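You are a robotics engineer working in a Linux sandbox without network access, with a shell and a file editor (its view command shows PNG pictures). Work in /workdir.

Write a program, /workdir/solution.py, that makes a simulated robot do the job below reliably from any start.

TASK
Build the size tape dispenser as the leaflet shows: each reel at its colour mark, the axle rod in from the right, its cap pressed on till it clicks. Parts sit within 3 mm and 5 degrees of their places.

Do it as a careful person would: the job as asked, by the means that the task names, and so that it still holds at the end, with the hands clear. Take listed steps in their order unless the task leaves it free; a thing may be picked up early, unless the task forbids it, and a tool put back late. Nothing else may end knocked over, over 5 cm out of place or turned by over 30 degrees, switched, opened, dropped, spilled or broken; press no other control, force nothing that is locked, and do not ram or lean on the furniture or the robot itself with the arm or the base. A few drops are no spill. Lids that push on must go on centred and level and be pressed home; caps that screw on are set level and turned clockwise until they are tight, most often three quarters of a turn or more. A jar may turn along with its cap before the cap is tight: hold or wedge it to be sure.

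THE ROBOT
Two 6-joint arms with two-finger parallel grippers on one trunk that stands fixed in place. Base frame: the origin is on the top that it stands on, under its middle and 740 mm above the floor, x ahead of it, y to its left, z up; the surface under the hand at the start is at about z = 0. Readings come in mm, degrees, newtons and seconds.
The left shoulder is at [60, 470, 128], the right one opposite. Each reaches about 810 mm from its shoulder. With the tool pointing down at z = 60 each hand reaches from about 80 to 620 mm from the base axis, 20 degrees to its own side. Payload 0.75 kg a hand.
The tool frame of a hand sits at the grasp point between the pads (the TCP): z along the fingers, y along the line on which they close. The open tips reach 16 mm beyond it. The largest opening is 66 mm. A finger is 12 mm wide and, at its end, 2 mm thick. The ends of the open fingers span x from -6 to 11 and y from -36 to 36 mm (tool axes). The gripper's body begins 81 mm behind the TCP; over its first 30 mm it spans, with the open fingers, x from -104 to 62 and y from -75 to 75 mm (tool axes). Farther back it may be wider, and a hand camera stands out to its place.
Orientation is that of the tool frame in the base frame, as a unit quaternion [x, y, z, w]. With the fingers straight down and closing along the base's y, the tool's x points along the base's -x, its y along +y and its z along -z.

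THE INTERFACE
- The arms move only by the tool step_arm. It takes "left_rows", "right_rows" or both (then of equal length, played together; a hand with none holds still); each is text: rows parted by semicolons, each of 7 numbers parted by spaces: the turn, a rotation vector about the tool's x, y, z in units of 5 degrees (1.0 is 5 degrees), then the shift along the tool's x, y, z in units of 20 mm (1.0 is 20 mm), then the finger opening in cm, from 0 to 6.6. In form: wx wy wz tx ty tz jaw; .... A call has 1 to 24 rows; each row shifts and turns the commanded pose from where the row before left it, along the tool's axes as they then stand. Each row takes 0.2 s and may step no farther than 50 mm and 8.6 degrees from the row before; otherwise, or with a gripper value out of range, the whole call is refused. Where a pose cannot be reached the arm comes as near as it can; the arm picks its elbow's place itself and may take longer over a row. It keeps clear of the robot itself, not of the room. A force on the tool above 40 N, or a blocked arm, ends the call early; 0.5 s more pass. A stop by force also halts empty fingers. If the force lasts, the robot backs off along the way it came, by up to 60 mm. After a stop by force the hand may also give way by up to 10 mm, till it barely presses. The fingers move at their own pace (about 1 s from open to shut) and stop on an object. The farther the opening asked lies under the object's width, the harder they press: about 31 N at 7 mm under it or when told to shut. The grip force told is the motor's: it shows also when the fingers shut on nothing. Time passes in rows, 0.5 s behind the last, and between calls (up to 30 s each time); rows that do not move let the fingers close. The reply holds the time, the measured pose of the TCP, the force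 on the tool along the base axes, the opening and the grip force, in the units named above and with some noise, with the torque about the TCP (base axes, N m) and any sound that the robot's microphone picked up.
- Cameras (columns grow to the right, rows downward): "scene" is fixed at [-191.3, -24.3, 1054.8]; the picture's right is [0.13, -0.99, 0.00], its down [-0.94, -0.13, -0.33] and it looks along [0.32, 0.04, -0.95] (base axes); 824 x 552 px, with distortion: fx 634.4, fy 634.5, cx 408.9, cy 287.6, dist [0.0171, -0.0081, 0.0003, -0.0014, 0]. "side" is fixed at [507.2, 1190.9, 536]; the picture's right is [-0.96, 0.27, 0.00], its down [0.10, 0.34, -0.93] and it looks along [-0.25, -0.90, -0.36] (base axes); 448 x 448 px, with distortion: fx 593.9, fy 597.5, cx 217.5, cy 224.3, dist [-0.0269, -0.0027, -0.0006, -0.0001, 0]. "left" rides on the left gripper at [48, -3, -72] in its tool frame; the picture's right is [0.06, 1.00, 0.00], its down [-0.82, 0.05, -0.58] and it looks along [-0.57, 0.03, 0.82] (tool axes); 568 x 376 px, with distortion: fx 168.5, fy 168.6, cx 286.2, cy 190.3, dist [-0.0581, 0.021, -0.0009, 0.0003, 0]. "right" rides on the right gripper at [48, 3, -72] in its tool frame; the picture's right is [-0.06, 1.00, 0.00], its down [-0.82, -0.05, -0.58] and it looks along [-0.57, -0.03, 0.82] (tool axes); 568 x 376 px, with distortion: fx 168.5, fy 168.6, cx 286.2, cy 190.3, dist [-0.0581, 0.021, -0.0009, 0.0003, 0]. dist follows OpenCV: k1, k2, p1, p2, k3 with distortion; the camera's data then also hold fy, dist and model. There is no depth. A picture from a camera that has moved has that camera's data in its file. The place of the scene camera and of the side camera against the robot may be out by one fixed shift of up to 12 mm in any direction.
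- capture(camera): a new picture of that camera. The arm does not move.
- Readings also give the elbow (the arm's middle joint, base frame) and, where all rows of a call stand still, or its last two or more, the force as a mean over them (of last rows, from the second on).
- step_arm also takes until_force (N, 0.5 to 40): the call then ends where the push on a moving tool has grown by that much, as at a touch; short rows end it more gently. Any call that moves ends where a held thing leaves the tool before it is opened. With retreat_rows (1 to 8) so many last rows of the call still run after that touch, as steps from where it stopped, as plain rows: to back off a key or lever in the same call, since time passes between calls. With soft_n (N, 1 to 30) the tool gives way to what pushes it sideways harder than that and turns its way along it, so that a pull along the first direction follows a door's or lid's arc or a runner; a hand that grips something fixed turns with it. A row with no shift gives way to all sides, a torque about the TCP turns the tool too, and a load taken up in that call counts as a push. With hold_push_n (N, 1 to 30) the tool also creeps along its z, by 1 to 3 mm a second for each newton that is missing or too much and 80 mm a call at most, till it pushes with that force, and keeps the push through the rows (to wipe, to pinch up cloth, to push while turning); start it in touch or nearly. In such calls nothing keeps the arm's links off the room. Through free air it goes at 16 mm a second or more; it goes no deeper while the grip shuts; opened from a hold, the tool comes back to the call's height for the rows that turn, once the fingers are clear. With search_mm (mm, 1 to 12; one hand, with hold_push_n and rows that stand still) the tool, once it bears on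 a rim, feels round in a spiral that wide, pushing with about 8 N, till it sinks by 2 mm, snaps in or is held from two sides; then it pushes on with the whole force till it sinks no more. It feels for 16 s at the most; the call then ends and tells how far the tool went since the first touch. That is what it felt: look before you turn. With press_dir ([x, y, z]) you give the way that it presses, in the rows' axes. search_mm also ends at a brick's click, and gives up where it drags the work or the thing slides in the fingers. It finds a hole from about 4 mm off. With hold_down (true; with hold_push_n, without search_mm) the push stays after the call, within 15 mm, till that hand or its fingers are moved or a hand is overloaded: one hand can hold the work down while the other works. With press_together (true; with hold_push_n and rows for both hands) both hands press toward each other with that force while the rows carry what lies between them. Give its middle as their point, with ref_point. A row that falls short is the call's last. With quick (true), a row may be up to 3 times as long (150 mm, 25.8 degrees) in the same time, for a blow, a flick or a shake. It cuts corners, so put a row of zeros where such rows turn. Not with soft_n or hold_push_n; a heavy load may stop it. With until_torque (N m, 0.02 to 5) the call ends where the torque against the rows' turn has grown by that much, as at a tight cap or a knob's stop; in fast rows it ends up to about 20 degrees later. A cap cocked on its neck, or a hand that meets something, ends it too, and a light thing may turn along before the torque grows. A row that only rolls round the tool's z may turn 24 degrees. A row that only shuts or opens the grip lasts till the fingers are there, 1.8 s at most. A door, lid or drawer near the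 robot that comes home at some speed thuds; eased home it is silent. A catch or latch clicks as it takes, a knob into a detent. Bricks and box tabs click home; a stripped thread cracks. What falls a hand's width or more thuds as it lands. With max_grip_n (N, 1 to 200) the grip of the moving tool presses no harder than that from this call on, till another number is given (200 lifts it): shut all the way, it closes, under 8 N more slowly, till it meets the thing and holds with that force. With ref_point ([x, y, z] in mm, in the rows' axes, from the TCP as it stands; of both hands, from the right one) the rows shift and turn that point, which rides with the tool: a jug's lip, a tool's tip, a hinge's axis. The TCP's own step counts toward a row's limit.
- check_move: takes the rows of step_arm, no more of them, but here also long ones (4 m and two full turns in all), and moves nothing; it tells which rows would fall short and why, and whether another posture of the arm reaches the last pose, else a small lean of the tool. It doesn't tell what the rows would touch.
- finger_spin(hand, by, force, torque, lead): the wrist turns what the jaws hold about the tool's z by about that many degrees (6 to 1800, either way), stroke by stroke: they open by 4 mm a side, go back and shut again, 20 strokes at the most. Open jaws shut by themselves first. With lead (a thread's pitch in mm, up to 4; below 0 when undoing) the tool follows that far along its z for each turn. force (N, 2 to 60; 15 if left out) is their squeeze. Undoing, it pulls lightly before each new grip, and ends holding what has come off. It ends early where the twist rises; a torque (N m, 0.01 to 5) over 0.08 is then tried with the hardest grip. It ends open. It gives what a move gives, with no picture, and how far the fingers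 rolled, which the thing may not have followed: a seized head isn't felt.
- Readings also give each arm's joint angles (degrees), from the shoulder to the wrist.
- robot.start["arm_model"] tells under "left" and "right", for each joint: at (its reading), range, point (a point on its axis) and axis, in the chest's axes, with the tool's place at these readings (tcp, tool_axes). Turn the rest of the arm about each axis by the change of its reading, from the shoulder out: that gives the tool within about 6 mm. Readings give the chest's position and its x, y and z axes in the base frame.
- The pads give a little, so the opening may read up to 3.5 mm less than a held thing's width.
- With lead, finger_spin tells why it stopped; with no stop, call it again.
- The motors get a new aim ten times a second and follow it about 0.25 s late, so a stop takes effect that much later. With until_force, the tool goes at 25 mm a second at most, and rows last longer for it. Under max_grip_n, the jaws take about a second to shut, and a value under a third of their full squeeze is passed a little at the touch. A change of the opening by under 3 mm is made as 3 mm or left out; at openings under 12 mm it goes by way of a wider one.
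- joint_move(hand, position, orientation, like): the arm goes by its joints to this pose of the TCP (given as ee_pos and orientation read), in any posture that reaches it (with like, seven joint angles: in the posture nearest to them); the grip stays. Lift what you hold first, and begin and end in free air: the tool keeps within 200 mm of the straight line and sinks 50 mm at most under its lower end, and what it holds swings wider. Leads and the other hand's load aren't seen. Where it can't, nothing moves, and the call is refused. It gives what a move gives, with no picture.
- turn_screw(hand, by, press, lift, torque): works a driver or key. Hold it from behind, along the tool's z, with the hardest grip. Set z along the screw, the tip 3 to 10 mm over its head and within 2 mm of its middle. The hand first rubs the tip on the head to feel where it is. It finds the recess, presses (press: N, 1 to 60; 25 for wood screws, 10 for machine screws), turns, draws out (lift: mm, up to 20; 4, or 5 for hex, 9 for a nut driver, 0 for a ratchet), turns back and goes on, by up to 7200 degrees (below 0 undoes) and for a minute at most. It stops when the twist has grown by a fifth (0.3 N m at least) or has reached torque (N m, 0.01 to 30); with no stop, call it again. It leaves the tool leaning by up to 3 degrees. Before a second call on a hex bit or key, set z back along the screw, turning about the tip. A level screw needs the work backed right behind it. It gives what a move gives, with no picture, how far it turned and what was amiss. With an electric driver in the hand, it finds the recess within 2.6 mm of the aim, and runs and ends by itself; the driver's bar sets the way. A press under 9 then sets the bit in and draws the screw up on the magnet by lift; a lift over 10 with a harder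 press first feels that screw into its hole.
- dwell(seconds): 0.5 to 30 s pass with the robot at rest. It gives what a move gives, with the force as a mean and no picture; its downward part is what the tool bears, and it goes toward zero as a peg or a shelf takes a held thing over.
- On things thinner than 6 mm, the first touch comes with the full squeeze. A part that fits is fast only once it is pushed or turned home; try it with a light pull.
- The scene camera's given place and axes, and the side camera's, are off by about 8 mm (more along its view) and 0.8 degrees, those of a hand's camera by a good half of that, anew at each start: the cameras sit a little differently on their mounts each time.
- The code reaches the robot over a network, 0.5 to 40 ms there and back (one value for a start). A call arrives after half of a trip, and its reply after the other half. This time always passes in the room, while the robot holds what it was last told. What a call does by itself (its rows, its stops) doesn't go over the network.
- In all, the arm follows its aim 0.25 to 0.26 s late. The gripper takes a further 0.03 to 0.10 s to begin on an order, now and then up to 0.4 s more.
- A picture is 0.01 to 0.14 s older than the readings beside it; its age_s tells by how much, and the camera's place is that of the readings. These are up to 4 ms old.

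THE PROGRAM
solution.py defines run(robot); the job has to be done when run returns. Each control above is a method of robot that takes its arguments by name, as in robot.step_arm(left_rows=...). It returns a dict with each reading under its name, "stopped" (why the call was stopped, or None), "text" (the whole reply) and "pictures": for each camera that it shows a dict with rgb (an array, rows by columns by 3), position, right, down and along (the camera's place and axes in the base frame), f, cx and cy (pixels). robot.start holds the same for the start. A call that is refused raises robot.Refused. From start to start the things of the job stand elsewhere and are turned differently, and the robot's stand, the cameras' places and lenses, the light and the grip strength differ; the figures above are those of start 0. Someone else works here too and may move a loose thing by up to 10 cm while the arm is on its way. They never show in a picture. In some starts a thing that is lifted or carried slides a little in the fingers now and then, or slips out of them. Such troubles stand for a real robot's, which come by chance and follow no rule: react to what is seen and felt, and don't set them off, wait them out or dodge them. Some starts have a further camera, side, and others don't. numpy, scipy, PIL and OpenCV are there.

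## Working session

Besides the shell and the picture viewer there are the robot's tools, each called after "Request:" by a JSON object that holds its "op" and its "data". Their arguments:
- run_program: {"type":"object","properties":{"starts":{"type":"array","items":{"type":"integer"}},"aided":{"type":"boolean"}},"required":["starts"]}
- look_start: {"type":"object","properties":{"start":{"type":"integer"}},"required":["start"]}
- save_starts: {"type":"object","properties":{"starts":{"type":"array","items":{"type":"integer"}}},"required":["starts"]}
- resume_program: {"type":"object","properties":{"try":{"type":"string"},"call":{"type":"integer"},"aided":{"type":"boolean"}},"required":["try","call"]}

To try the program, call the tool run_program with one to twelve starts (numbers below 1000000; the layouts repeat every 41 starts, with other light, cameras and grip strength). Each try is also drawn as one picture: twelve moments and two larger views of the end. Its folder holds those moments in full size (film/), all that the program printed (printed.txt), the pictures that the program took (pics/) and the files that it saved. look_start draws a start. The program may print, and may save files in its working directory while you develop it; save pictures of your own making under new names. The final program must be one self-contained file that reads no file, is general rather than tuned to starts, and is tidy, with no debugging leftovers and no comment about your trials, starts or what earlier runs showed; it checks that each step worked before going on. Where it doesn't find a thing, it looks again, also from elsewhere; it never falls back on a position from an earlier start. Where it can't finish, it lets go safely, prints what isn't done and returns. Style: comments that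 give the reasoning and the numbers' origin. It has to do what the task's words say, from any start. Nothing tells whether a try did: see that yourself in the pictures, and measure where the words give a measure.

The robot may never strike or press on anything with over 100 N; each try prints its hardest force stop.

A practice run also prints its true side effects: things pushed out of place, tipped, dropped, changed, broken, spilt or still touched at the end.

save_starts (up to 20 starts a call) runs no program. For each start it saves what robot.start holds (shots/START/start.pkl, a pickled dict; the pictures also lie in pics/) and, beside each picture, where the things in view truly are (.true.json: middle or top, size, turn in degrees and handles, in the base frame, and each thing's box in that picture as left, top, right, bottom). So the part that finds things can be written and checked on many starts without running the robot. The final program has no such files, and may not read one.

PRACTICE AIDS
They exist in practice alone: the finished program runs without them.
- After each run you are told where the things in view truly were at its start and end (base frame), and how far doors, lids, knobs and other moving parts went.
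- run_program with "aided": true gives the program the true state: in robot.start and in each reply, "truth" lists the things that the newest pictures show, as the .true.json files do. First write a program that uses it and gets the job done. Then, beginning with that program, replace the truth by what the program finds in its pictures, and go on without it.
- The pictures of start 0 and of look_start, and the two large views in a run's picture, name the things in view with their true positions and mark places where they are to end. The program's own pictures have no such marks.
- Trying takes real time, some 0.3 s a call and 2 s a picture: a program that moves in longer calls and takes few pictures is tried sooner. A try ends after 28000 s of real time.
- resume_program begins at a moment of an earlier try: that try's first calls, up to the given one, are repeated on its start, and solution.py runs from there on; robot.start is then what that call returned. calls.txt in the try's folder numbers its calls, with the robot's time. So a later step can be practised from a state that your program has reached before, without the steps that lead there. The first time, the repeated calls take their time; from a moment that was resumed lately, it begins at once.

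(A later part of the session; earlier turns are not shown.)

```bash
cd /workdir && cat src/50_arm* src/60_setup*
```

```text
# ---------------------------------------------------------------------------
# One arm. Its readings are off by a fixed angle in each joint and a fixed shift,
# which calibrate() finds; all poses given to it or taken from it are true ones.
# ---------------------------------------------------------------------------

class Trouble(Exception):
    """A step did not go as planned."""


class Stopped(Trouble):
    """The robot ended a move early."""


# N m per radian, from presses on the table.
STIFFNESS = np.array([80, 280, 250, 50, 45, 15.0])


class Arm:
    def __init__(self, robot, side):
        self.robot, self.side = robot, side
        self.sign = 1 if side == 'left' else -1
        self.shoulder = np.array([60.0, 470.0 * self.sign, 128.0])
        self.errors, self.drag = np.zeros(9), np.ones(6)
        self.mount = step_pose(MOUNTS[side])
        self.read(robot.start)
        self.aim, self.bent, self.jaw = self.q.copy(), np.zeros(6), OPEN
        # Out of the other arm's way and out of the scene camera's view.
        self.rest = shift(290, 490 * self.sign, 210) @ DOWN

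    def read(self, reply):
        """Takes the joint angles from a reply, refined by the TCP's pose, which has more digits."""
        def get(name):
            return np.array(reply[self.side + '_' + name], float)

        # The third of the seven angles is no joint; the left arm counts its turns the other way.
        q = get('joint angles')[[0, 1, 3, 4, 5, 6]] * [-self.sign, 1, 1, -self.sign, 1, -self.sign]
        T = forward(self.shoulder, q)
        tilt = Rotation.from_quat(get('orientation')) * Rotation.from_matrix(T[:3, :3]).inv()
        off = np.r_[get('ee_pos') - T[:3, 3], np.degrees(tilt.as_rotvec())]
        J, trust = jacobian(self.shoulder, q), np.array([1, 1, 1, 2, 2, 2.0])
        self.q = q + np.linalg.solve((J.T * trust) @ J + 4 * np.eye(6), (J.T * trust) @ off)
        self.gap, self.force = float(get('finger_gap')), get('ft_force')
        self.reply = reply

    def pose_at(self, q, errors=None):
        errors = self.errors if errors is None else errors
        return forward(self.shoulder + errors[6:], q + errors[:6])

    @property
    def T(self):
        return self.pose_at(self.q)

    def joints_for(self, T, near=None):
        return backward(self.shoulder + self.errors[6:], T, near) - self.errors[:6]

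    def room(self, T):
        """How easily the arm takes this pose, roughly in degrees to spare; below 0 it cannot.

        An elbow under 32 degrees is nearly straight and cannot be placed finely, and a
        wrist bent by under 12 degrees has to whirl its forearm about for small turns.
        """
        q = self.joints_for(T)
        return min((q - JOINT_LOW).min() - 6, (JOINT_HIGH - q).min() - 6, q[2] - 32, q[4] - 12)

    def friction(self):
        """How far each joint rests short of its aim, in degrees, as slow sweeps show it.
        At the shoulder and the elbow it grows with the arm's overhang."""
        overhang = np.clip(self.q[1], -10, 50) + 10
        return self.drag * [0.25, 0.26 + 0.012 * overhang, 0.32 + 0.003 * overhang, 0.08, 0.08, 0.2]

    def rows(self, aims):
        """The rows that take the commanded pose through these joint angles."""
        poses = [forward(self.shoulder, q) for q in [self.aim] + list(aims)]
        steps = [pose_step(inv(A) @ B) for A, B in zip(poses, poses[1:])]
        return ';'.join(' '.join('%.5f' % v for v in np.r_[s[3:] / 5, s[:3] / 20, self.jaw / 10]) for s in steps)

    def send(self, aims, **options):
        for i in range(0, len(aims), 24):
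            part = aims[i:i + 24]
            self.read(self.robot.step_arm(**{self.side + '_rows': self.rows(part)}, **options))
            self.aim = part[-1]
            if self.reply['stopped']:
                self.aim, self.bent = self.q.copy(), np.zeros(6)
                raise Stopped('the %s arm was stopped: %s' % (self.side, self.reply['stopped']))

    def bend(self, force, point):
        """How far to aim each joint past its angle for a point (tool axes) to push with this force.
        Aiming the tool straight into what it touches would make it slide off sideways."""
        J = jacobian(self.shoulder, self.q)
        lever = self.T[:3, :3] @ np.asarray(point, float)
        torques = np.degrees((J[:3].T + np.cross(np.radians(J[3:].T), lever)) @ force) / 1000
        return np.degrees(torques / STIFFNESS)

    def aims(self, path, bend):
        """The aims for a path of joint angles: each lies past its angle by the friction, in the
        way that the joint moves, and by a bend that grows or fades along the path."""
        friction, before = self.friction(), self.q + self.bent
        lead, aims = np.clip(self.aim - before, -friction, friction), []
        for q in path + np.linspace(self.bent, bend, len(path) + 1)[1:]:
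            lead, before = np.clip(lead + 5 * (q - before), -friction, friction), q
            aims.append(q + lead)
        self.bent = bend
        return aims

    def follow(self, path, touching=False, **options):
        friction, start = self.friction(), self.q
        first, aims = np.clip(self.aim - self.bent - start, -friction, friction), self.aims(path, np.zeros(6))
        self.send(self.thinned(aims), **options)
        if not touching:
            lead = aims[-1] - path[-1]
            # The robot does not tell its aim, so in free air it is reckoned anew from where the
            # joints came to rest. One that turned about and fell short has more friction than thought.
            turned = (first * lead < -0.8 * friction ** 2) & (np.abs(path[-1] - start) > 1)
            short = np.clip((path[-1] - self.q) / (2 * lead + 1e-9), -0.6, 0.6)
            self.drag[:3] = np.clip(self.drag * (1 + 0.2 * short * turned), 0.6, 2.0)[:3]
            self.aim = self.q + lead

    def thinned(self, aims):
        """The same way with more steps wherever one is longer than a row may be."""
        result = []
        for a, b in zip([self.aim] + aims, aims):
            step = pose_step(inv(forward(self.shoulder, a)) @ forward(self.shoulder, b))
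            n = int(max(norm(step[:3]) / 42, norm(step[3:]) / 7.6)) + 1
            result += list(np.linspace(a, b, n + 1)[1:])
        return result

    def line(self, T, pace=30.0, about=(0, 0, 0), **options):
        """Straight to T, at pace mm a row at most; the point about (tool axes) goes straight."""
        start, end, path = self.T @ shift(*about), T @ shift(*about), [self.q]
        step = pose_step(inv(start) @ end)
        n = int(max(norm(step[:3]), 4.3 * norm(step[3:])) / pace) + 1
        for i in range(n):
            P = between(start, end, (i + 1) / n) @ inv(shift(*about))
            path.append(self.joints_for(P, path[-1]))
            if norm((self.pose_at(path[-1]) - P)[:3, 3]) > 1 or path[-1][2] < 18:
                raise Trouble('the %s arm cannot reach %s' % (self.side, P[:3, 3].round()))
        self.follow(path[1:], **options)

    def pressing(self, T, force, point, rows):
        """The aims for going to T, a short way off, while a push builds up."""
        return self.aims(np.linspace(self.q, self.joints_for(T, self.q), rows + 1)[1:], self.bend(force, point))

    def press(self, T, force, point):
        self.send(self.pressing(T, force, point, 3))

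    def miss(self, T, points, way):
        """How far the points (tool axes) lie from where T puts them; along way it counts less."""
        off = apply(self.T, points) - apply(T, points)
        return norm(off - 0.6 * np.outer(off @ way, way), axis=1).max()

    def settle(self, T, tolerance=0.8, points=((0, 0, 0),), way=UP, tries=8):
        """Corrects till the miss is within tolerance. Each move scatters by nearly a
        millimetre, so the tolerance is eased a little with every try."""
        for attempt in range(tries):
            if self.miss(T, points, way) < tolerance * (1 + 0.1 * attempt) \
                    and norm(pose_step(inv(self.T) @ T)[3:]) < 1.2:
                break
            self.line(T)
        return self.miss(T, points, way)

    def way(self, start, T, floor=0.0):
        """Joint angles from start to the pose T, lifted where the TCP would sag below floor."""
        end = self.joints_for(T)
        poses = [self.pose_at(q) for q in np.linspace(start, end, 13)]
        steps = np.array([pose_step(inv(A) @ B) for A, B in zip(poses, poses[1:])])
        n = int(12 * max(norm(steps[:, :3], axis=1).max() / 36, norm(steps[:, 3:], axis=1).max() / 7)) + 2
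        path = []
        for share in np.linspace(0, 1, n + 1)[1:]:
            q = start + (end - start) * (share - 0.06 * np.sin(2 * np.pi * share))
            P = self.pose_at(q)
            sag = min(floor, T[2, 3], poses[0][2, 3]) - P[2, 3]
            path.append(self.joints_for(shift(z=sag) @ P, q) if sag > 0 else q)
        return path

    def swing(self, T, floor=0.0):
        self.follow(self.way(self.q, T, floor))

    def raised(self, T, height):
        """T lifted to height, and drawn toward the shoulder if it is out of reach there."""
        return self.within_reach(shift(z=max(height - T[2, 3], 0)) @ T)

    def within_reach(self, T):
        for _ in range(60):
            if self.joints_for(T)[2] > 26:
                break
            T = shift(*4 * unit((self.shoulder - T[:3, 3])[:2])) @ T
        return T

    def grip(self, jaw, **options):
        self.jaw = float(np.clip(jaw, 0, OPEN))
        self.send([self.aim], **options)

    def picture(self):
        self.read(self.robot.dwell(seconds=0.5))
        pic = Picture(self.robot.capture(camera=self.side)['pictures'][self.side])
        pic.q, pic.gap = self.q, self.gap
        return self.place(pic)

    def place(self, pic):
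        """Puts a picture of this hand's camera where the arm was when it was taken."""
        pic.tool = self.pose_at(pic.q)
        pic.pivot, pic.T = pic.tool.copy(), pic.tool @ self.mount
        pic.blind = finger_mask(pic, self.mount)
        return pic

    def view_of(self, point, facing, distance):
        """The pose that shows point from distance, in the part of the picture clear of the fingers."""
        sight = self.mount[:3, 3] + distance * unit([-0.25, 0, 0.97])
        return self.within_reach(pose(np.asarray(point) - facing[:3, :3] @ sight, facing[:3, :3]))


# ---------------------------------------------------------------------------
# Calibration: both hands look at the base from several sides.
# ---------------------------------------------------------------------------

# For the left hand: turn about the upright, pitch, sideways lean, distance and opening.
CALIBRATION_VIEWS = ((0, 0, -10, 210, OPEN), (0, 15, -25, 150, 40), (30, -20, 0, 160, OPEN),
                     (-45, 0, 0, 140, 52), (-90, -30, 0, 150, OPEN), (-120, 10, 0, 150, 40),
                     (-80, 20, 0, 140, OPEN), (0, -15, -20, 140, OPEN))


def solve_errors(arms, views, base):
    """The arms' errors and the base's pose that explain the views best, and the worst miss in mm."""
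    usual = np.tile([1.5, 0.6, 0.6, 3.0, 1.2, 2.0, 3.0, 3.0, 3.0], 2)

    def misses(x):
        return [pose_step(inv(level_pose(*x[18:]) @ camera @ inv(arm.mount))
                          @ arm.pose_at(q, x[9 * arms.index(arm):][:9])) for arm, q, camera, _ in views]

    def residuals(x):
        return np.concatenate([trust @ miss for (_, _, _, trust), miss in zip(views, misses(x))] + [x[:18] / usual])

    x = np.r_[arms[0].errors, arms[1].errors, base[0, 3], base[1, 3], yaw_of(base)]
    x = least_squares(residuals, x, loss='soft_l1', f_scale=2.0).x
    arms[0].errors, arms[1].errors = x[:9], x[9:18]
    return level_pose(*x[18:]), norm(np.array(misses(x))[:, :3], axis=1).max()


def calibrate(arms, base):
    """Finds the cameras' mounts and the arms' errors. Gives the base's pose, or None if the
    views do not agree, as when the base has been moved meanwhile."""
    views, failures = [], 0
    for arm in arms:
        pictures = []
        for yaw, pitch, lean, distance, jaw in CALIBRATION_VIEWS:
            facing = turn('x', lean * arm.sign) @ turn('z', yaw * arm.sign) @ turn('y', pitch) @ DOWN
            T = arm.view_of(apply(base, (0, 20 * arm.sign, 20)), facing, distance)
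            arm.jaw = jaw
            # 112 mm clears the dividers in their holder even while the arm is still uncertain.
            arm.swing(arm.raised(T, 112 if abs(T[1, 3] - base[1, 3]) > 75 else 85), 112)
            pic = arm.picture()
            pictures.append(pic)
            if len(pictures) in (1, 3, len(CALIBRATION_VIEWS)):
                for old in pictures:
                    old.blind[:] = False
                arm.mount = find_mount(pictures, step_pose(MOUNTS[arm.side]))
                arm.place(pic)
            known = sum(view[0] is arm for view in views)
            doubt = np.array([6, 6, 6, 3, 3, 3.0]) / (1 + min(known, 2))
            body = Body(BASE, base)
            if known == 0:
                for _, seen in spot(pic, BASE, base, 21, 130, range(-20, 21, 4), 3.0, 1):
                    pic.move(base @ inv(seen))
            pic.sigma = doubt
            search(pic, [body])
            fit([pic], [body], (4, 3, 2, 1.5))
            trace('calib', pic, [body])
            if body.seen > 150 and body.match > 0.55:
                noise = pic.covariance + np.diag([0.3, 0.3, 0.3, 0.12, 0.12, 0.12]) ** 2
                views.append((arm, pic.q, inv(base) @ pic.T, np.linalg.cholesky(inv(noise)).T))
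                base, worst = solve_errors(arms, views, base)
                failures += 2 * (worst > 4)
            else:
                failures += 1
            if failures > 2:
                return None
        arm.swing(arm.rest, 150)
        note('calibrated', arm.side, len(views), worst, arm.errors, arm.mount[:3, 3], base[:2, 3], yaw_of(base))
    return base
```

```bash
cd /workdir && cat src/70_bench*
```

```text
# ---------------------------------------------------------------------------
# The bench: where the parts are, how to see them and how to move among them
# ---------------------------------------------------------------------------

class Part:
    """A thing on the bench. It lies loose, or rides on another part or in a hand."""

    def __init__(self, name, shape, T=np.eye(4), on=None, width=0.0):
        self.name, self.shape, self.on, self.local = name, shape, on, T
        self.width, self.seated = width, False

    @property
    def T(self):
        return self.local if self.on is None else self.on.T @ self.local

    def put(self, T, on=None):
        self.on, self.local = on, T if on is None else inv(on.T) @ T


# How far a pose may be off before a look (mm and degrees, along and about its own axes).
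ON_TABLE = (3, 3, 1.5, 0.5, 0.5, 2)
LOOSE = (4, 4, 4, 7, 0, 7)
IN_HAND = (0.4, 3, 3, 5, 0, 1)
IN_BAY = (0.5, 1, 0.5, 0.5, 0, 0.5)
IN_NOTCHES = (0.4, 3, 0.4, 0.2, 0, 0.2)
PLAY = {DIVIDER: (0.7, 0.3, 0.3, 1.5, 0.2, 0.3), ROD: IN_NOTCHES, ROLLER: IN_NOTCHES}
# The mast's foot and pole, and an arm's pedestal.
MAST = Shape().round(48, (0, 700), 'black', spacing=None)
PEDESTAL = Shape().round(112, (0, 25), 'black', spacing=None).round(75, (0, 170), 'black', spacing=None)


class Bench:
    def __init__(self, robot):
        self.robot = robot
        self.left, self.right = self.arms = [Arm(robot, 'left'), Arm(robot, 'right')]
        self.base, self.holder, self.board = Part('base', BASE), Part('holder', HOLDER), Part('board', BOARD)
        self.dividers = [Part('divider', DIVIDER, shift(0, y, 45), self.holder, 6) for y in SLOTS[::-1]]
        self.reels = {colour: Part(colour + ' reel', REELS[colour], width=55) for colour in COLOURS}
        self.rod, self.cap = Part('rod', ROD, width=8), Part('cap', CAP, width=22)
        self.rollers = [Part('roller', ROLLER, width=8) for _ in range(2)]
        self.parts = [self.base, self.holder, self.board, *self.dividers, *self.reels.values(),
                      self.rod, self.cap, *self.rollers]
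        self.fixtures = [Part('mast', MAST, LYING)]
        self.fixtures += [Part('pedestal', PEDESTAL, shift(*arm.shoulder[:2]) @ LYING) for arm in self.arms]
        self.scene_error = np.eye(4)

    def load(self, arm):
        return next((part for part in self.parts if part.on is arm), None)

    def other(self, arm):
        return self.arms[arm is self.left]

    # ----- seeing -----

    def scene(self):
        pic = Picture(self.robot.capture(camera='scene')['pictures']['scene'])
        pic.move(self.scene_error)
        return pic

    def outline(self, part):
        """What to look for when a part is lost: its shape, the height of most of it, its likely turns."""
        if part is self.holder:
            slots = [d.local[1, 3] for d in self.dividers if d.on is part]
            return make_rack(slots), 45, range(-30, 31, 5)
        if part is self.base:
            return BASE, 21, range(-45, 46, 4)
        if part is self.board:
            return BOARD, 8, range(-15, 16, 3)
        return part.shape, part.T[2, 3] + 10, (0,)

    def spot(self, pic, part, radius, cell, least):
        shape, level, yaws = self.outline(part)
        found = spot(pic, shape, part.T, level, radius, yaws, cell, 1)
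        note('spot', part.name, [(round(s, 2), T[:2, 3], round(yaw_of(T))) for s, T in found])
        if found and found[0][0] > least:
            part.put(found[0][1])
            if part is self.cap or part in self.reels.values():
                part.put(self.resting(part, *part.T[:2, 3]))
            return True
        return False

    def resting(self, part, x, y):
        """A reel or the cap on end, on the table or on the board, if only with its edge."""
        outside = BOARD.distance(apply(inv(self.board.T), [(x, y, 4)]), 100)[0]
        under = 8 if outside < part.width / 2 + 4 else 0
        return shift(x, y, under + part.shape.points[:, 1].max()) @ LYING

    def survey(self):
        """Calibrates the arms at the base, then finds everything else with the scene camera."""
        for _ in range(4):
            for arm in self.arms:
                arm.line(arm.raised(arm.T, 150))
                arm.swing(arm.rest, 150)
            self.base.put(shift(300, 0))
            if self.spot(self.scene(), self.base, 280, 4, 0.25):
                base = calibrate(self.arms, self.base.T)
                if base is not None:
                    break
        else:
            raise Trouble('the base was not found')
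        pic = self.scene()
        if self.spot(pic, self.base, 60, 3, 0.25):
            self.scene_error = shift(*(base - self.base.T)[:2, 3])
            pic.move(self.scene_error)
        self.base.put(base)
        self.holder.put(shift(300, 290))
        self.spot(pic, self.holder, 200, 3, 0.15)
        self.board.put(shift(320, -300))
        self.spot(pic, self.board, 150, 4, 0.15)
        for part in [*self.reels.values(), self.cap]:
            part.put(shift(330, -230, 16) @ LYING)
            self.spot(pic, part, 380, 2.5, 0.25)
        for part, x, y in ((self.rollers[0], 0, -39), (self.rollers[1], 0, -77), (self.rod, -43, -115)):
            part.put(self.board.T @ shift(x, y, 26) @ turn('z', -90), self.board)
        score, T = find_leaflet(pic)
        note('leaflet', score, T[:2, 3])
        self.fixtures.append(Part('leaflet', LEAFLET, T))

    def measure(self, pic, doubts):
        """Fits the parts named in doubts, with what sits in them; the others only hide things."""
        bodies = {}
        for part in self.parts:
            rides = part.on in doubts
            if part in doubts or rides or norm(part.T[:2, 3] - pic.T[:2, 3]) < 260:
                sigma = doubts.get(part, PLAY.get(part.shape, IN_BAY) if rides else (0,) * 6)
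                bodies[part] = Body(part.shape, part.T, sigma, bodies.get(part.on), part in doubts or rides)
        fit([pic], list(bodies.values()), (7, 5, 3, 2, 1.5))
        trace('+'.join(part.name for part in doubts), pic, list(bodies.values()))
        return bodies

    # ----- moving -----

    def crowding(self, arm, T, gap, ignore=(), load=None):
        """0 for a hand that is well clear of everything, more when it is near, infinite when too near.
        The fingers' ends may come within 2.5 mm; the rest, whose place is less sure, within 7."""
        points = hand_points(gap)
        margins = np.where(points[:, 2] > -25, 2.5, 7.0)
        if load is not None:
            points = np.r_[points, apply(load.local, load.shape.points[::9])]
            margins = np.r_[margins, np.full(len(points) - len(margins), -2.0)]
        points = apply(T, points)
        spare = [(points[:, 2] - margins).min()]
        for part in self.parts + self.fixtures:
            if part not in ignore and part.on is not arm:
                spare.append((part.shape.distance(apply(inv(part.T), points), 30) - margins).min())
        spare = np.array(spare)
        return np.inf if spare.min() < 0 else (np.maximum(1 - spare / 16, 0) ** 2).sum()

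    def strain(self, arm, T):
        """0 for a pose that the arm takes easily, more near its limits, infinite beyond them."""
        room = min(arm.room(T), arm.room(shift(z=30) @ T) + 6)
        return np.inf if room < 0 else max(1 - room / 20, 0) ** 2

    def headroom(self, arm, T):
        """The TCP's height at which the hand and its load pass over the dividers (83 mm)."""
        points, load = hand_points(arm.gap), self.load(arm)
        if load is not None:
            points = np.r_[points, apply(load.local, load.shape.points)]
        return 102 - (points @ T[2, :3]).min()

    def travel(self, arm, T):
        """To T over the top of everything: up, across and down. A short way is taken straight."""
        step = pose_step(inv(arm.T) @ T)
        if norm(step[:3]) < 25 and norm(step[3:]) < 12:
            return arm.line(T)
        height = max(self.headroom(arm, arm.T), self.headroom(arm, T))
        if arm.T[2, 3] < height - 8:
            arm.line(arm.raised(arm.T, height))
        above, load = arm.raised(T, height), self.load(arm)
        path = arm.way(arm.q, above, height)
        if any(np.isinf(self.crowding(arm, arm.pose_at(q), arm.gap, load=load)) for q in path[1:-1:2]):
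            via = between(arm.T, above, 0.5)
            via[:3, 3] = 290, 290 * arm.sign, height + 40
            path = arm.way(arm.q, via if arm.room(via) > 0 else pose(via[:3, 3]) @ DOWN, height)
            path += arm.way(path[-1], above, height)
        arm.follow(path)
        if T[2, 3] < height:
            arm.line(T)

    def park(self, arm):
        if norm((arm.T - arm.rest)[:3, 3]) > 30:
            self.travel(arm, arm.rest)

    def approach(self, arm, T):
        """Up to a pose where the hand should meet nothing; 14 N is more than the joints' friction shows."""
        arm.line(between(arm.T, T, min(1, 6 / max(norm((T - arm.T)[:3, 3]), 1))))
        arm.line(T, 12, until_force=14)

    # ----- picking up and setting down -----

    def take(self, arm, part, width):
        """Closes the fingers, which stand open about the part, and checks that they hold it."""
        arm.grip(0)
        note('took', part.name, arm.gap)
        if not width - 5 < arm.gap < width + 3:
            arm.grip(width + 14)
            raise Trouble('the %s was not between the fingers' % part.name)
        # The pads have centred the part and squared it. A round part's x is now counted
        # along the closing line, so that its z points toward the hand.
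        local, k = inv(arm.T) @ part.T, 1
        if part.shape is not DIVIDER:
            across = np.cross(local[:3, 1], (0, 1, 0))
            local, k = spun(local, across * -np.sign(across[2] + 1e-9)), 0
        squaring = step_pose(np.r_[0, 0, 0, np.degrees(np.cross(local[:3, k], (0, np.sign(local[1, k]), 0)))])
        part.on, part.local, part.seated = arm, pose(local[:3, 3] * [1, 0, 1], (squaring @ local)[:3, :3]), False

    def check_hold(self, arm, part, doubt=IN_HAND):
        """Measures how the part lies in the hand."""
        body = self.measure(arm.picture(), {part: doubt})[part]
        note('hold', pose_step(inv(part.T) @ body.T), body.spread)
        if body.match > 0.45:
            part.put(body.T, arm)

    def sight(self, arm, part):
        """A close look at a loose part, which may have been moved by up to 100 mm."""
        pic = arm.picture()
        if self.spot(pic, part, 125, 2, 0.2):
            bodies = self.measure(pic, {part: LOOSE, self.board: ON_TABLE})
            body, board = bodies[part], bodies[self.board]
            if board.match > 0.55 and board.match * board.seen > 60:
                self.board.put(flattened(board.T))
            if body.match > 0.45:
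                note('sight', part.name, body.T[:3, 3], body.T[:3, 1], body.spread)
                return part.put(body.T)
        raise Trouble('the %s is not where it was' % part.name)

    def effort(self, arm, poses, gap, ignore=(), load=None):
        """The cost of taking these poses one after another: strain, crowding and twist of the wrist."""
        cost = sum(self.strain(arm, T) for T in poses)
        if cost < np.inf:
            q = np.array([arm.joints_for(T) for T in poses])
            if np.abs(np.diff(q, axis=0)).max(initial=0) > 80:
                return np.inf
            cost += 0.15 * norm(q[0, [3, 5]] / 120) ** 2
            cost += sum(self.crowding(arm, T, gap, ignore, load) for T in poses)
        return cost

    def choose(self, arm, part, grasps, at=None):
        """Of the grasps (tool poses in the part's axes, each with a cost) the best and its whole cost."""
        at = part.T if at is None else at
        best = None, np.inf
        for G, cost in grasps:
            if cost < best[1]:
                cost += self.effort(arm, [at @ G], min(part.width + 22, OPEN), [part])
                best = (G, cost) if cost < best[1] else best
        return best

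    def fetch(self, arm, part, grasps):
        """Looks at a loose part from above the best grasp, picks it up and measures how it is held."""
        G = None
        for _ in range(5):
            if G is None or np.isinf(self.choose(arm, part, [(G, 0)])[1]):
                G = self.choose(arm, part, grasps)[0]
            if G is None:
                raise Trouble('there is no room to grasp the %s' % part.name)
            arm.jaw, before = OPEN, part.T @ G
            self.travel(arm, arm.within_reach(shift(z=50) @ before))
            self.sight(arm, part)
            T = part.T @ G
            if norm((T - before)[:3, 3]) < 15 and self.choose(arm, part, [(G, 0)])[1] < np.inf:
                break
        else:
            raise Trouble('the %s does not stay in view' % part.name)
        arm.jaw = min(part.width + 22, OPEN)
        arm.line(arm.within_reach(shift(z=42) @ T))
        self.approach(arm, shift(z=3) @ T)
        arm.settle(T, 1.0)
        self.take(arm, part, part.width)
        arm.line(arm.within_reach(shift(z=35) @ arm.T), 10)
        self.check_hold(arm, part)

    def lower(self, arm, part, P):
        """Lowers the held part till it rests at P, then takes the push off it."""
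        T = P @ inv(part.local)
        self.approach(arm, shift(z=7) @ T)
        arm.settle(shift(z=4) @ T, 1.0, [part.local[:3, 3]])
        arm.line(shift(z=-2) @ T, 3, touching=True)
        note('lowered', pose_step(inv(P) @ part.T), arm.force)
        arm.line(arm.T, touching=True)

    def set_down(self, arm, part, P):
        """Sets the held part on the table at P and opens the fingers."""
        self.travel(arm, arm.within_reach(shift(z=30) @ P @ inv(part.local)))
        self.check_hold(arm, part)
        self.lower(arm, part, P)
        arm.grip(part.width + 22)
        part.put(pose(np.r_[part.T[:2, 3], P[2, 3]], P[:3, :3]))

    def free_place(self, part, near, poses, cost_of):
        """The best pose for the part on the bare table, of those that poses(x, y) offers.
        The grid keeps between the mast and the leaflet and inside the arms' pedestals."""
        grid = np.array([(x, y, 10.0) for x in range(110, 421, 25) for y in range(-450, 451, 25)])
        for other in self.parts + self.fixtures:
            if other is not part:
                grid = grid[other.shape.distance(apply(inv(other.T), grid), 60) > 48]
        found = []
        for x, y, _ in sorted(grid, key=lambda p: norm(p[:2] - near)):
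            cost, P = cost_of(poses(x, y))
            if cost < np.inf:
                found.append((cost + norm(np.subtract((x, y), near)) / 400, P))
            if len(found) == 6:
                break
        if not found:
            raise Trouble('there is no free place for the %s' % part.name)
        return min(found, key=lambda entry: entry[0])[1]
```

```bash
cd /workdir && cat src/80_job*
```

```text
# ---------------------------------------------------------------------------
# The job
# ---------------------------------------------------------------------------

def end_grasps(tilts, past, preferred=0):
    """For a round part that stands on end: from all sides, tilted from its axis. With a tilt
    below 0 the camera is on the low side. The fingertips reach this far past its middle."""
    return [(inv(LYING) @ turn('z', yaw) @ turn('y', tilt) @ DOWN @ shift(-3, 0, past - 16), ((tilt - preferred) / 60) ** 2)
            for tilt in tilts for yaw in range(0, 360, 20)]


def side_grasp(y, side, tilt, past, x=3.0):
    """For a round part that lies level: from above, y along it, the camera toward -side * y."""
    return shift(y=y) @ turn('z', 90 * side) @ turn('y', tilt) @ DOWN @ shift(-x, 0, past - 16)


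REEL_GRASP = side_grasp(0, 1, 0, 2.5, 0.5)
IN_SLOT = (2, 0.5, 0.4, 1.5, 0.3, 0.5)
BAR_IN_HAND = (0.3, 2, 1, 2, 0, 0.7)
FINGERTIPS = (3, 0, 16)


class Job(Bench):
    def see(self, arm, carrier, doubts=None):
        """A close look at the base or the holder. If it is not where it was, it is sought in the picture."""
        pic = arm.picture()
        for again in (False, True):
            carrier.put(flattened(carrier.T))
            bodies = self.measure(pic, {carrier: ON_TABLE, **(doubts or {})})
            own = [b for part, b in bodies.items() if b.used and (part is carrier or part.on is carrier)]
            if sum(b.match * b.seen for b in own) > max(0.5 * sum(b.seen for b in own), 40):
                carrier.put(bodies[carrier].T)
                return bodies
            if again or not self.spot(pic, carrier, 120, 3, 0.2):
                raise Trouble('the %s is not where it was' % carrier.name)

    def draw(self, arm, part, G, doubt):
        """Takes a part out of its slot or its notches and lifts it clear of them."""
        carrier = part.on
        arm.jaw = 26
        for _ in range(4):
            hover = shift(z=38) @ part.T @ G
            self.travel(arm, arm.within_reach(hover))
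            body = self.see(arm, carrier, {part: doubt})[part]
            part.put(body.T, carrier)
            if norm((shift(z=38) @ part.T @ G - hover)[:3, 3]) < 8:
                break
        if body.match < 0.35:
            raise Trouble('no %s is seen there' % part.name)
        T = part.T @ G
        self.approach(arm, shift(z=3) @ T)
        arm.settle(T, 0.7)
        self.take(arm, part, part.width)
        start = arm.T
        arm.line(shift(z=8) @ start, 3, touching=True)
        arm.line(arm.within_reach(shift(z=22) @ start), 6)

    # ----- dividers -----

    def divider_grasp(self, arm, places):
        """How to hold a divider so that the arm reaches it at all these places, or None.

        The hand leans toward the robot, in the divider's plane: the arm reaches
        farther so, and the camera sees the near edge down to the slot.
        """
        grasps = [(shift(z=29) @ turn('y', -lean) @ DOWN @ shift(x=-2), ((lean - 18) / 35) ** 2)
                  for lean in (0, 9, 18, 27, 36)]
        costs = [cost + sum(self.strain(arm, T @ G) for T in places) for G, cost in grasps]
        return grasps[int(np.argmin(costs))][0] if min(costs) < np.inf else None

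    def slot(self, y):
        return self.base.T @ shift(AXLE_X, y, AXLE_Z)

    def insert_divider(self, arm, part, y):
        """Lowers the held divider into a slot, whose mouth lies 12 mm above its floor."""
        def goal(height, aside=0.0):
            return self.slot(y) @ shift(0, aside, height) @ inv(part.local)

        def height():
            return apply(inv(self.slot(y)), part.T[:3, 3])[2]

        self.travel(arm, arm.within_reach(goal(30)))
        for aside in (0, 0, 0, 1, -1, 0, 1, -1, 1.8, -1.8):
            for _ in range(4):
                body = self.see(arm, self.base, {part: (2, 0.3, 1.5, 0.4, 1.5, 0.4)})[part]
                if body.match > 0.4:
                    part.put(body.T, arm)
                feet = apply(part.local, [(-50, 0, -40), (50, 0, -40)])
                off = arm.miss(goal(20), feet, UP)
                note('off', off, pose_step(inv(self.slot(y)) @ part.T))
                if off < 2.5:
                    break
                arm.settle(goal(20), 1.5, feet)
            arm.line(goal(17.5, aside))
            miss = arm.settle(goal(15, aside), 0.9, feet)
            arm.line(goal(9.5, aside), 3, touching=True)
            first = pose_step(inv(self.slot(y)) @ part.T)
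            arm.press(goal(height(), aside), -4 * UP, feet.mean(0))
            note('miss', miss, first, pose_step(inv(self.slot(y)) @ part.T))
            if height() < 8.5:
                break
            arm.line(goal(20))
        else:
            raise Trouble('the divider does not enter its slot')
        arm.press(goal(0), -5 * UP, feet.mean(0))
        note('down', pose_step(inv(self.slot(y)) @ part.T), arm.force)
        arm.line(arm.T, touching=True)
        arm.grip(24)
        part.put(self.slot(y), self.base)
        arm.line(arm.within_reach(shift(z=38) @ arm.T), 12)
        body = self.see(arm, self.base, {part: (2, 0.5, 3, 2, 2, 0.5)})[part]
        off = pose_step(inv(self.slot(y)) @ body.T)
        note('seated', off, body.spread)
        part.seated = True

    def seat_divider(self, part, y):
        """The dividers lie on the left. Those for slots beyond the left arm's reach are
        stood in a nearer slot, and the right arm takes them on from there."""
        free = [s for s in SLOTS if not any(d.on is self.base and abs(d.local[1, 3] - s) < 5 for d in self.dividers)]
        for first in sorted(free, key=lambda s: abs(s - y)):
            G = self.divider_grasp(self.left, [part.T, self.slot(first)])
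            H = self.divider_grasp(self.right, [self.slot(first), self.slot(y)])
            if G is not None and (first == y or H is not None):
                break
        else:
            raise Trouble('no arm reaches that slot')
        self.draw(self.left, part, G, IN_SLOT)
        self.insert_divider(self.left, part, first)
        if first != y:
            self.park(self.left)
            self.draw(self.right, part, H, IN_SLOT)
            self.insert_divider(self.right, part, y)
            self.park(self.right)

    # ----- reels -----

    def fetch_slanted(self, arm, part):
        """Takes a part that stands on end with the hand slanted by 46 degrees, so that a quarter
        turn lays its axis level. If there is no room for that, it is first carried to a free place."""
        height = part.shape.points[:, 1].max()
        slanted, anyhow = end_grasps([-46], height - 7, -46), end_grasps([0, -15, 15, -30, 30, -46], height - 6.5)
        if self.choose(arm, part, slanted)[1] > 2.0:
            helper = min(self.arms, key=lambda a: self.choose(a, part, anyhow)[1])
            self.park(self.other(helper))
            self.fetch(helper, part, anyhow)
            up = np.sign(part.T[2, 1])

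            def cost_of(poses):
                costs = [self.effort(helper, [P @ inv(part.local)], OPEN) for P in poses]
                P = poses[int(np.argmin(costs))]
                return min(costs) + (self.choose(arm, part, slanted, pose(P[:3, 3]) @ LYING)[1] if min(costs) < np.inf else 0), P

            P = self.free_place(part, (170, 70) if arm is not helper else (190, 260 * arm.sign),
                                lambda x, y: [shift(x, y, height) @ turn('z', yaw) @ turn('x', 90 * up)
                                              for yaw in range(0, 360, 30)], cost_of)
            self.set_down(helper, part, P)
            part.put(pose(part.T[:3, 3]) @ LYING)
            helper.line(helper.within_reach(shift(z=40) @ helper.T), 12)
        self.park(self.other(arm))
        self.fetch(arm, part, slanted)

    def bay(self, colour):
        return self.base.T @ shift(AXLE_X, BAYS[colour], 49)

    def upright_hold(self, arm, colour):
        """The best way to stand a reel in its bay: the cost, and the reel's pose there. The fingers
        pass before and behind the reel; the hand may lean a little toward the robot for more reach."""
        options = [self.bay(colour) @ turn('y', -lean) @ turn('z', yaw) for lean in (0, 8, 16) for yaw in (0, 180)]
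        costs = [self.effort(arm, [shift(z=25) @ P @ REEL_GRASP], OPEN, self.parts) + (1 - P[2, 2]) * 15 for P in options]
        return min(costs), options[int(np.argmin(costs))]

    def stand_reel(self, arm, part):
        """Stands the held reel on the table and, with the open fingers keeping it from
        rolling off, swings the hand upright about it and takes it again."""
        G = REEL_GRASP
        # A reel is the same from both ends, so its y may be counted either way.
        if part.local[0, 1] * inv(G)[0, 1] < 0:
            part.local = part.local @ turn('z', 180)

        def cost_of(poses):
            costs = [self.effort(arm, [P @ inv(part.local), P @ G], OPEN) for P in poses]
            return min(costs), poses[int(np.argmin(costs))]

        P = self.free_place(part, (200, 230 * arm.sign),
                            lambda x, y: [level_pose(x, y, yaw) @ shift(z=28) for yaw in range(0, 360, 30)], cost_of)
        self.set_down(arm, part, P)
        arm.line(shift(z=2) @ part.T @ G, 14, about=inv(G)[:3, 3])
        body = self.measure(arm.picture(), {part: (4, 2, 1.5, 1, 0, 3)})[part]
        note('stood', pose_step(inv(part.T) @ body.T))
        if body.match < 0.45:
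            raise Trouble('the %s did not stand' % part.name)
        part.put(body.T)
        arm.settle(part.T @ G, 0.9, [inv(G)[:3, 3]])
        self.take(arm, part, part.width)
        arm.line(shift(z=25) @ arm.T, 10)

    def seat_reel(self, colour):
        part = self.reels[colour]
        arm = min(self.arms, key=lambda a: self.upright_hold(a, colour)[0] + 0.3 * (a is self.left))
        self.fetch_slanted(arm, part)
        self.stand_reel(arm, part)

        def goal(height):
            return shift(z=height) @ self.upright_hold(arm, colour)[1] @ inv(part.local)

        # At 70 mm the reel is just above the dividers; at 35 it hangs between them, still clear of the ribs.
        self.travel(arm, arm.within_reach(goal(72)))
        for height in (68, 25):
            body = self.see(arm, self.base, {part: IN_HAND})[part]
            note('hold', pose_step(inv(part.T) @ body.T), 'at', pose_step(inv(self.bay(colour)) @ body.T))
            if body.match > 0.45:
                part.put(body.T, arm)
            if height > 50:
                arm.settle(arm.within_reach(goal(height)), 1.5, [part.local[:3, 3]])
                self.approach(arm, goal(25))
        self.lower(arm, part, self.upright_hold(arm, colour)[1])
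        arm.grip(OPEN)
        part.put(self.bay(colour), self.base)
        arm.line(arm.within_reach(shift(z=45) @ arm.T), 10)
        body = self.see(arm, self.base, {part: (2, 3, 3, 3, 0, 3)})[part]
        note('seated', pose_step(inv(self.bay(colour)) @ body.T), body.spread)
        part.seated = True

    # ----- the rod and its cap -----

    def axle(self, depth):
        """The rod's pose with its tip this far past the right divider's outer face."""
        return self.base.T @ shift(AXLE_X, depth - FACE - TIP, AXLE_Z - 0.3)

    def watch(self):
        """The left hand looks down on the base's left end, where the rod is to come out."""
        self.left.jaw = OPEN
        self.travel(self.left, self.base.T @ shift(AXLE_X, FACE + 45, 85) @ side_grasp(0, 1, 25, 0))
        self.see(self.left, self.base)

    def start_rod(self):
        """Threads the rod through three dividers: with less, its weight would lever one of them up."""
        arm, part = self.right, self.rod
        grasps = [side_grasp(0, 1, tilt, 5.5) for tilt in (-12, -24, 0)]
        G = min(grasps, key=lambda G: self.effort(arm, [part.T @ G], 26, [part])
                + sum(self.strain(arm, self.axle(depth) @ G) for depth in (-8, 120)))
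        self.park(arm)
        self.watch()
        self.draw(arm, part, G, IN_NOTCHES)

        def goal(depth, off=(0, 0)):
            # An offset that finds the first hole makes up for a tilt in the fingers, which counts less farther in.
            x, z = np.multiply(off, 1 - max(depth, 0) / TIP)
            return self.axle(depth) @ shift(x, 0, z) @ inv(part.local)

        def push(depth, off):
            """Pushes on to a depth. If the base gives way instead, the left hand's camera shows it."""
            arm.line(goal(depth, off), 6, touching=True)
            before = self.base.T
            self.see(self.left, self.base)
            reached = apply(inv(self.axle(0)), part.T[:3, 3])
            note('pushed', depth, pose_step(inv(self.axle(0)) @ part.T), 'base', pose_step(inv(before) @ self.base.T), arm.force)
            return reached[1]

        self.travel(arm, goal(-14))
        for off in ((0, 0), (0, 3), (0, -3), (2.5, 0), (-2.5, 0), (0, 5.5)):
            self.see(self.left, self.base)
            self.check_hold(arm, part, BAR_IN_HAND)
            arm.settle(goal(-6, off), 0.9, [apply(part.local, (0, TIP, 0))], self.base.T[:3, 1])
            if push(10, off) > 4:
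                break
            arm.line(goal(-14))
        else:
            raise Trouble('the rod does not find the first hole')
        for hole, depth in ((42, 56), (84, 98), (105, 120)):
            for _ in range(3):
                if push(depth, off) > hole + 5:
                    break
                arm.line(goal(hole - 10), 6, touching=True)
            else:
                raise Trouble('the rod is blocked %d mm in' % hole)
        arm.line(arm.T, touching=True)
        arm.grip(34)
        part.put(self.axle(apply(inv(self.axle(0)), part.T[:3, 3])[1]), self.base)
        arm.line(arm.within_reach(shift(z=32) @ arm.T), 12)

    def depth_of_rod(self):
        return apply(inv(self.axle(0)), self.rod.T[:3, 3])[1]

    def behind_knob(self, depth):
        """The right hand with its shut fingertips on the middle of the knob, the rod being that far in."""
        return self.axle(depth) @ side_grasp(KNOB - 20, -1, -38, 0) 

    def home_rod(self):
        """Pushes the knob on with the shut fingertips, which leaves the rod free to find the last holes."""
        arm, part, full = self.right, self.rod, TIP - KNOB
        arm.jaw = 0
        self.travel(arm, shift(z=12) @ self.behind_knob(self.depth_of_rod() - 16))
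        body = self.see(arm, self.base, {part: IN_NOTCHES})[part]
        note('rod', pose_step(inv(part.T) @ body.T))
        part.put(body.T, self.base)
        arm.settle(self.behind_knob(self.depth_of_rod() - 5), 1.5, [FINGERTIPS])
        for depth in (140, 165, full - 6, full + 1):
            arm.line(self.behind_knob(depth), 6, touching=True)
            before = self.base.T
            self.see(self.left, self.base)
            reached = (depth + apply(inv(self.axle(depth)), (arm.T - self.behind_knob(depth) + self.axle(depth))[:3, 3])[1])
            part.put(self.axle(min(reached, full)), self.base)
            note('pushed', depth, reached, 'base', pose_step(inv(before) @ self.base.T), arm.force)
        body = self.see(arm, self.base, {part: IN_NOTCHES})[part]
        note('rod', pose_step(inv(self.axle(full)) @ body.T))
        part.seated = True
        arm.line(self.behind_knob(full - 12), 8)

    def squeeze(self, force, left, right):
        """Both hands press toward each other along the rod, from the poses given."""
        along, rows = self.base.T[:3, 1], {}
        for arm, T, point in ((self.left, left, self.cap.local[:3, 3]), (self.right, right, FINGERTIPS)):
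            aims = arm.pressing(T, -arm.sign * force * along, point, 6)
            rows[arm.side + '_rows'], arm.aim = arm.rows(aims), aims[-1]
        reply = self.robot.step_arm(**rows)
        for arm in self.arms:
            arm.read(reply)
            if reply['stopped']:
                arm.aim, arm.bent = arm.q.copy(), np.zeros(6)
        return reply

    def press_cap(self):
        arm, part, full = self.left, self.cap, TIP - KNOB
        self.fetch_slanted(arm, part)

        def seat(gap, off=(0, 0)):
            return self.base.T @ shift(AXLE_X + off[0], FACE + 10 + gap, AXLE_Z - 0.3 + off[1])

        def goal(gap, off=(0, 0)):
            return seat(gap, off) @ inv(part.local)

        def gap():
            body = self.see(arm, self.base, {part: (0.4, 1.5, 1, 3, 0, 1)})[part]
            if body.match > 0.45:
                part.put(body.T, arm)
            note('cap', pose_step(inv(seat(0)) @ part.T), 'hold', pose_step(part.local), 'knob', pose_step(inv(self.behind_knob(full)) @ self.right.T)[:3])
            return apply(inv(seat(0)), part.T[:3, 3])[1]

        self.travel(arm, goal(26))
        gap()
        self.right.jaw = 0
        self.travel(self.right, self.behind_knob(full - 16))
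        self.right.settle(self.behind_knob(full - 6), 1.2, [FINGERTIPS])
        self.right.line(self.behind_knob(full), 3, touching=True)
        for off in ((0, 0), (0, 0), (0, 1.5), (0, -1.5), (1.5, 0), (-1.5, 0), (0, 3), (0, -3)):
            gap()
            arm.settle(goal(17.5, off), 0.7, [part.local[:3, 3]], self.base.T[:3, 1])
            arm.line(goal(10, off), 3, touching=True)
            self.squeeze(4, goal(10, off), self.behind_knob(full))
            if gap() < 11.5:
                break
            self.squeeze(0, goal(22), self.behind_knob(full))
        else:
            raise Trouble('the cap does not find the pin')
        for force in (8, 14, 20, 26):
            reply = self.squeeze(force, goal(3), self.behind_knob(full))
            note('squeeze', force, self.left.force, self.right.force)
            if gap() < 2.5:
                break
        self.squeeze(0, arm.T, self.right.T)
        arm.grip(44)
        part.put(seat(0.5), self.base)
        self.right.line(self.behind_knob(full - 15), 8)
        arm.line(arm.T @ shift(z=-30), 10)
        body = self.see(arm, self.base, {part: (1, 4, 1, 2, 0, 2)})[part]
        note('seated', pose_step(inv(seat(0)) @ body.T))
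        part.seated = True

    # ----- rollers -----

    def seat_roller(self, part, x):
        """Lays a roller in a row of notches, gripping it over one of the two middle bays."""
        arm = self.right
        self.park(self.left)

        def place(height):
            return self.base.T @ shift(x, 0, NOTCH_Z + height)

        options = []
        for y in (21, -21):
            for side in (1, -1):
                for tilt in (0, -15, -30, -42, 15, 30):
                    G = side_grasp(y, side, tilt, 4.5)
                    # The nearer collar should be in the picture, to show how far the roller has slid.
                    collar = apply(inv(G @ arm.mount), (0, -95 * side, 0))
                    cost = self.effort(arm, [place(16) @ G], 24, [part]) + (collar[1] < -collar[2]) + (tilt / 90) ** 2
                    options += [(cost + self.effort(arm, [part.T @ turn('z', flip) @ G], 26, [part]), flip, G)
                                for flip in (0, 180)]
        cost, flip, G = min(options, key=lambda option: option[0])
        note('roller', cost, flip, pose_step(G))
        if np.isinf(cost):
            raise Trouble('there is no way to hold the roller')
        part.local = part.local @ turn('z', flip)
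        self.draw(arm, part, G, IN_NOTCHES)

        def goal(height):
            return place(height) @ inv(part.local)

        self.travel(arm, arm.within_reach(goal(28)))
        for _ in range(8):
            for _ in range(3):
                body = self.see(arm, self.base, {part: BAR_IN_HAND})[part]
                note('hold', pose_step(inv(part.T) @ body.T))
                if body.match > 0.4:
                    part.put(body.T, arm)
                ends = apply(part.local, [(0, -FACE, 0), (0, FACE, 0)])
                if arm.miss(goal(22), ends, UP) < 2.5:
                    break
                arm.settle(goal(22), 1.5, ends)
            miss = arm.settle(goal(16.5), 1.0, ends)
            arm.line(goal(5), 3, touching=True)
            first = pose_step(inv(place(0)) @ part.T)
            arm.press(goal(2), -2.5 * UP, (0, 0, 12))
            note('miss', miss, first, pose_step(inv(place(0)) @ part.T))
            if apply(inv(place(0)), part.T[:3, 3])[2] < 5:
                break
            arm.line(goal(22))
        else:
            raise Trouble('the roller does not enter the notches')
        arm.line(arm.T, touching=True)
        arm.grip(22)
        part.put(place(0), self.base)
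        arm.line(arm.within_reach(shift(z=30) @ arm.T), 10)
        body = self.see(arm, self.base, {part: (1.5, 4, 3, 2, 0, 1)})[part]
        note('seated', pose_step(inv(place(0)) @ body.T), body.spread)
        part.seated = True
```

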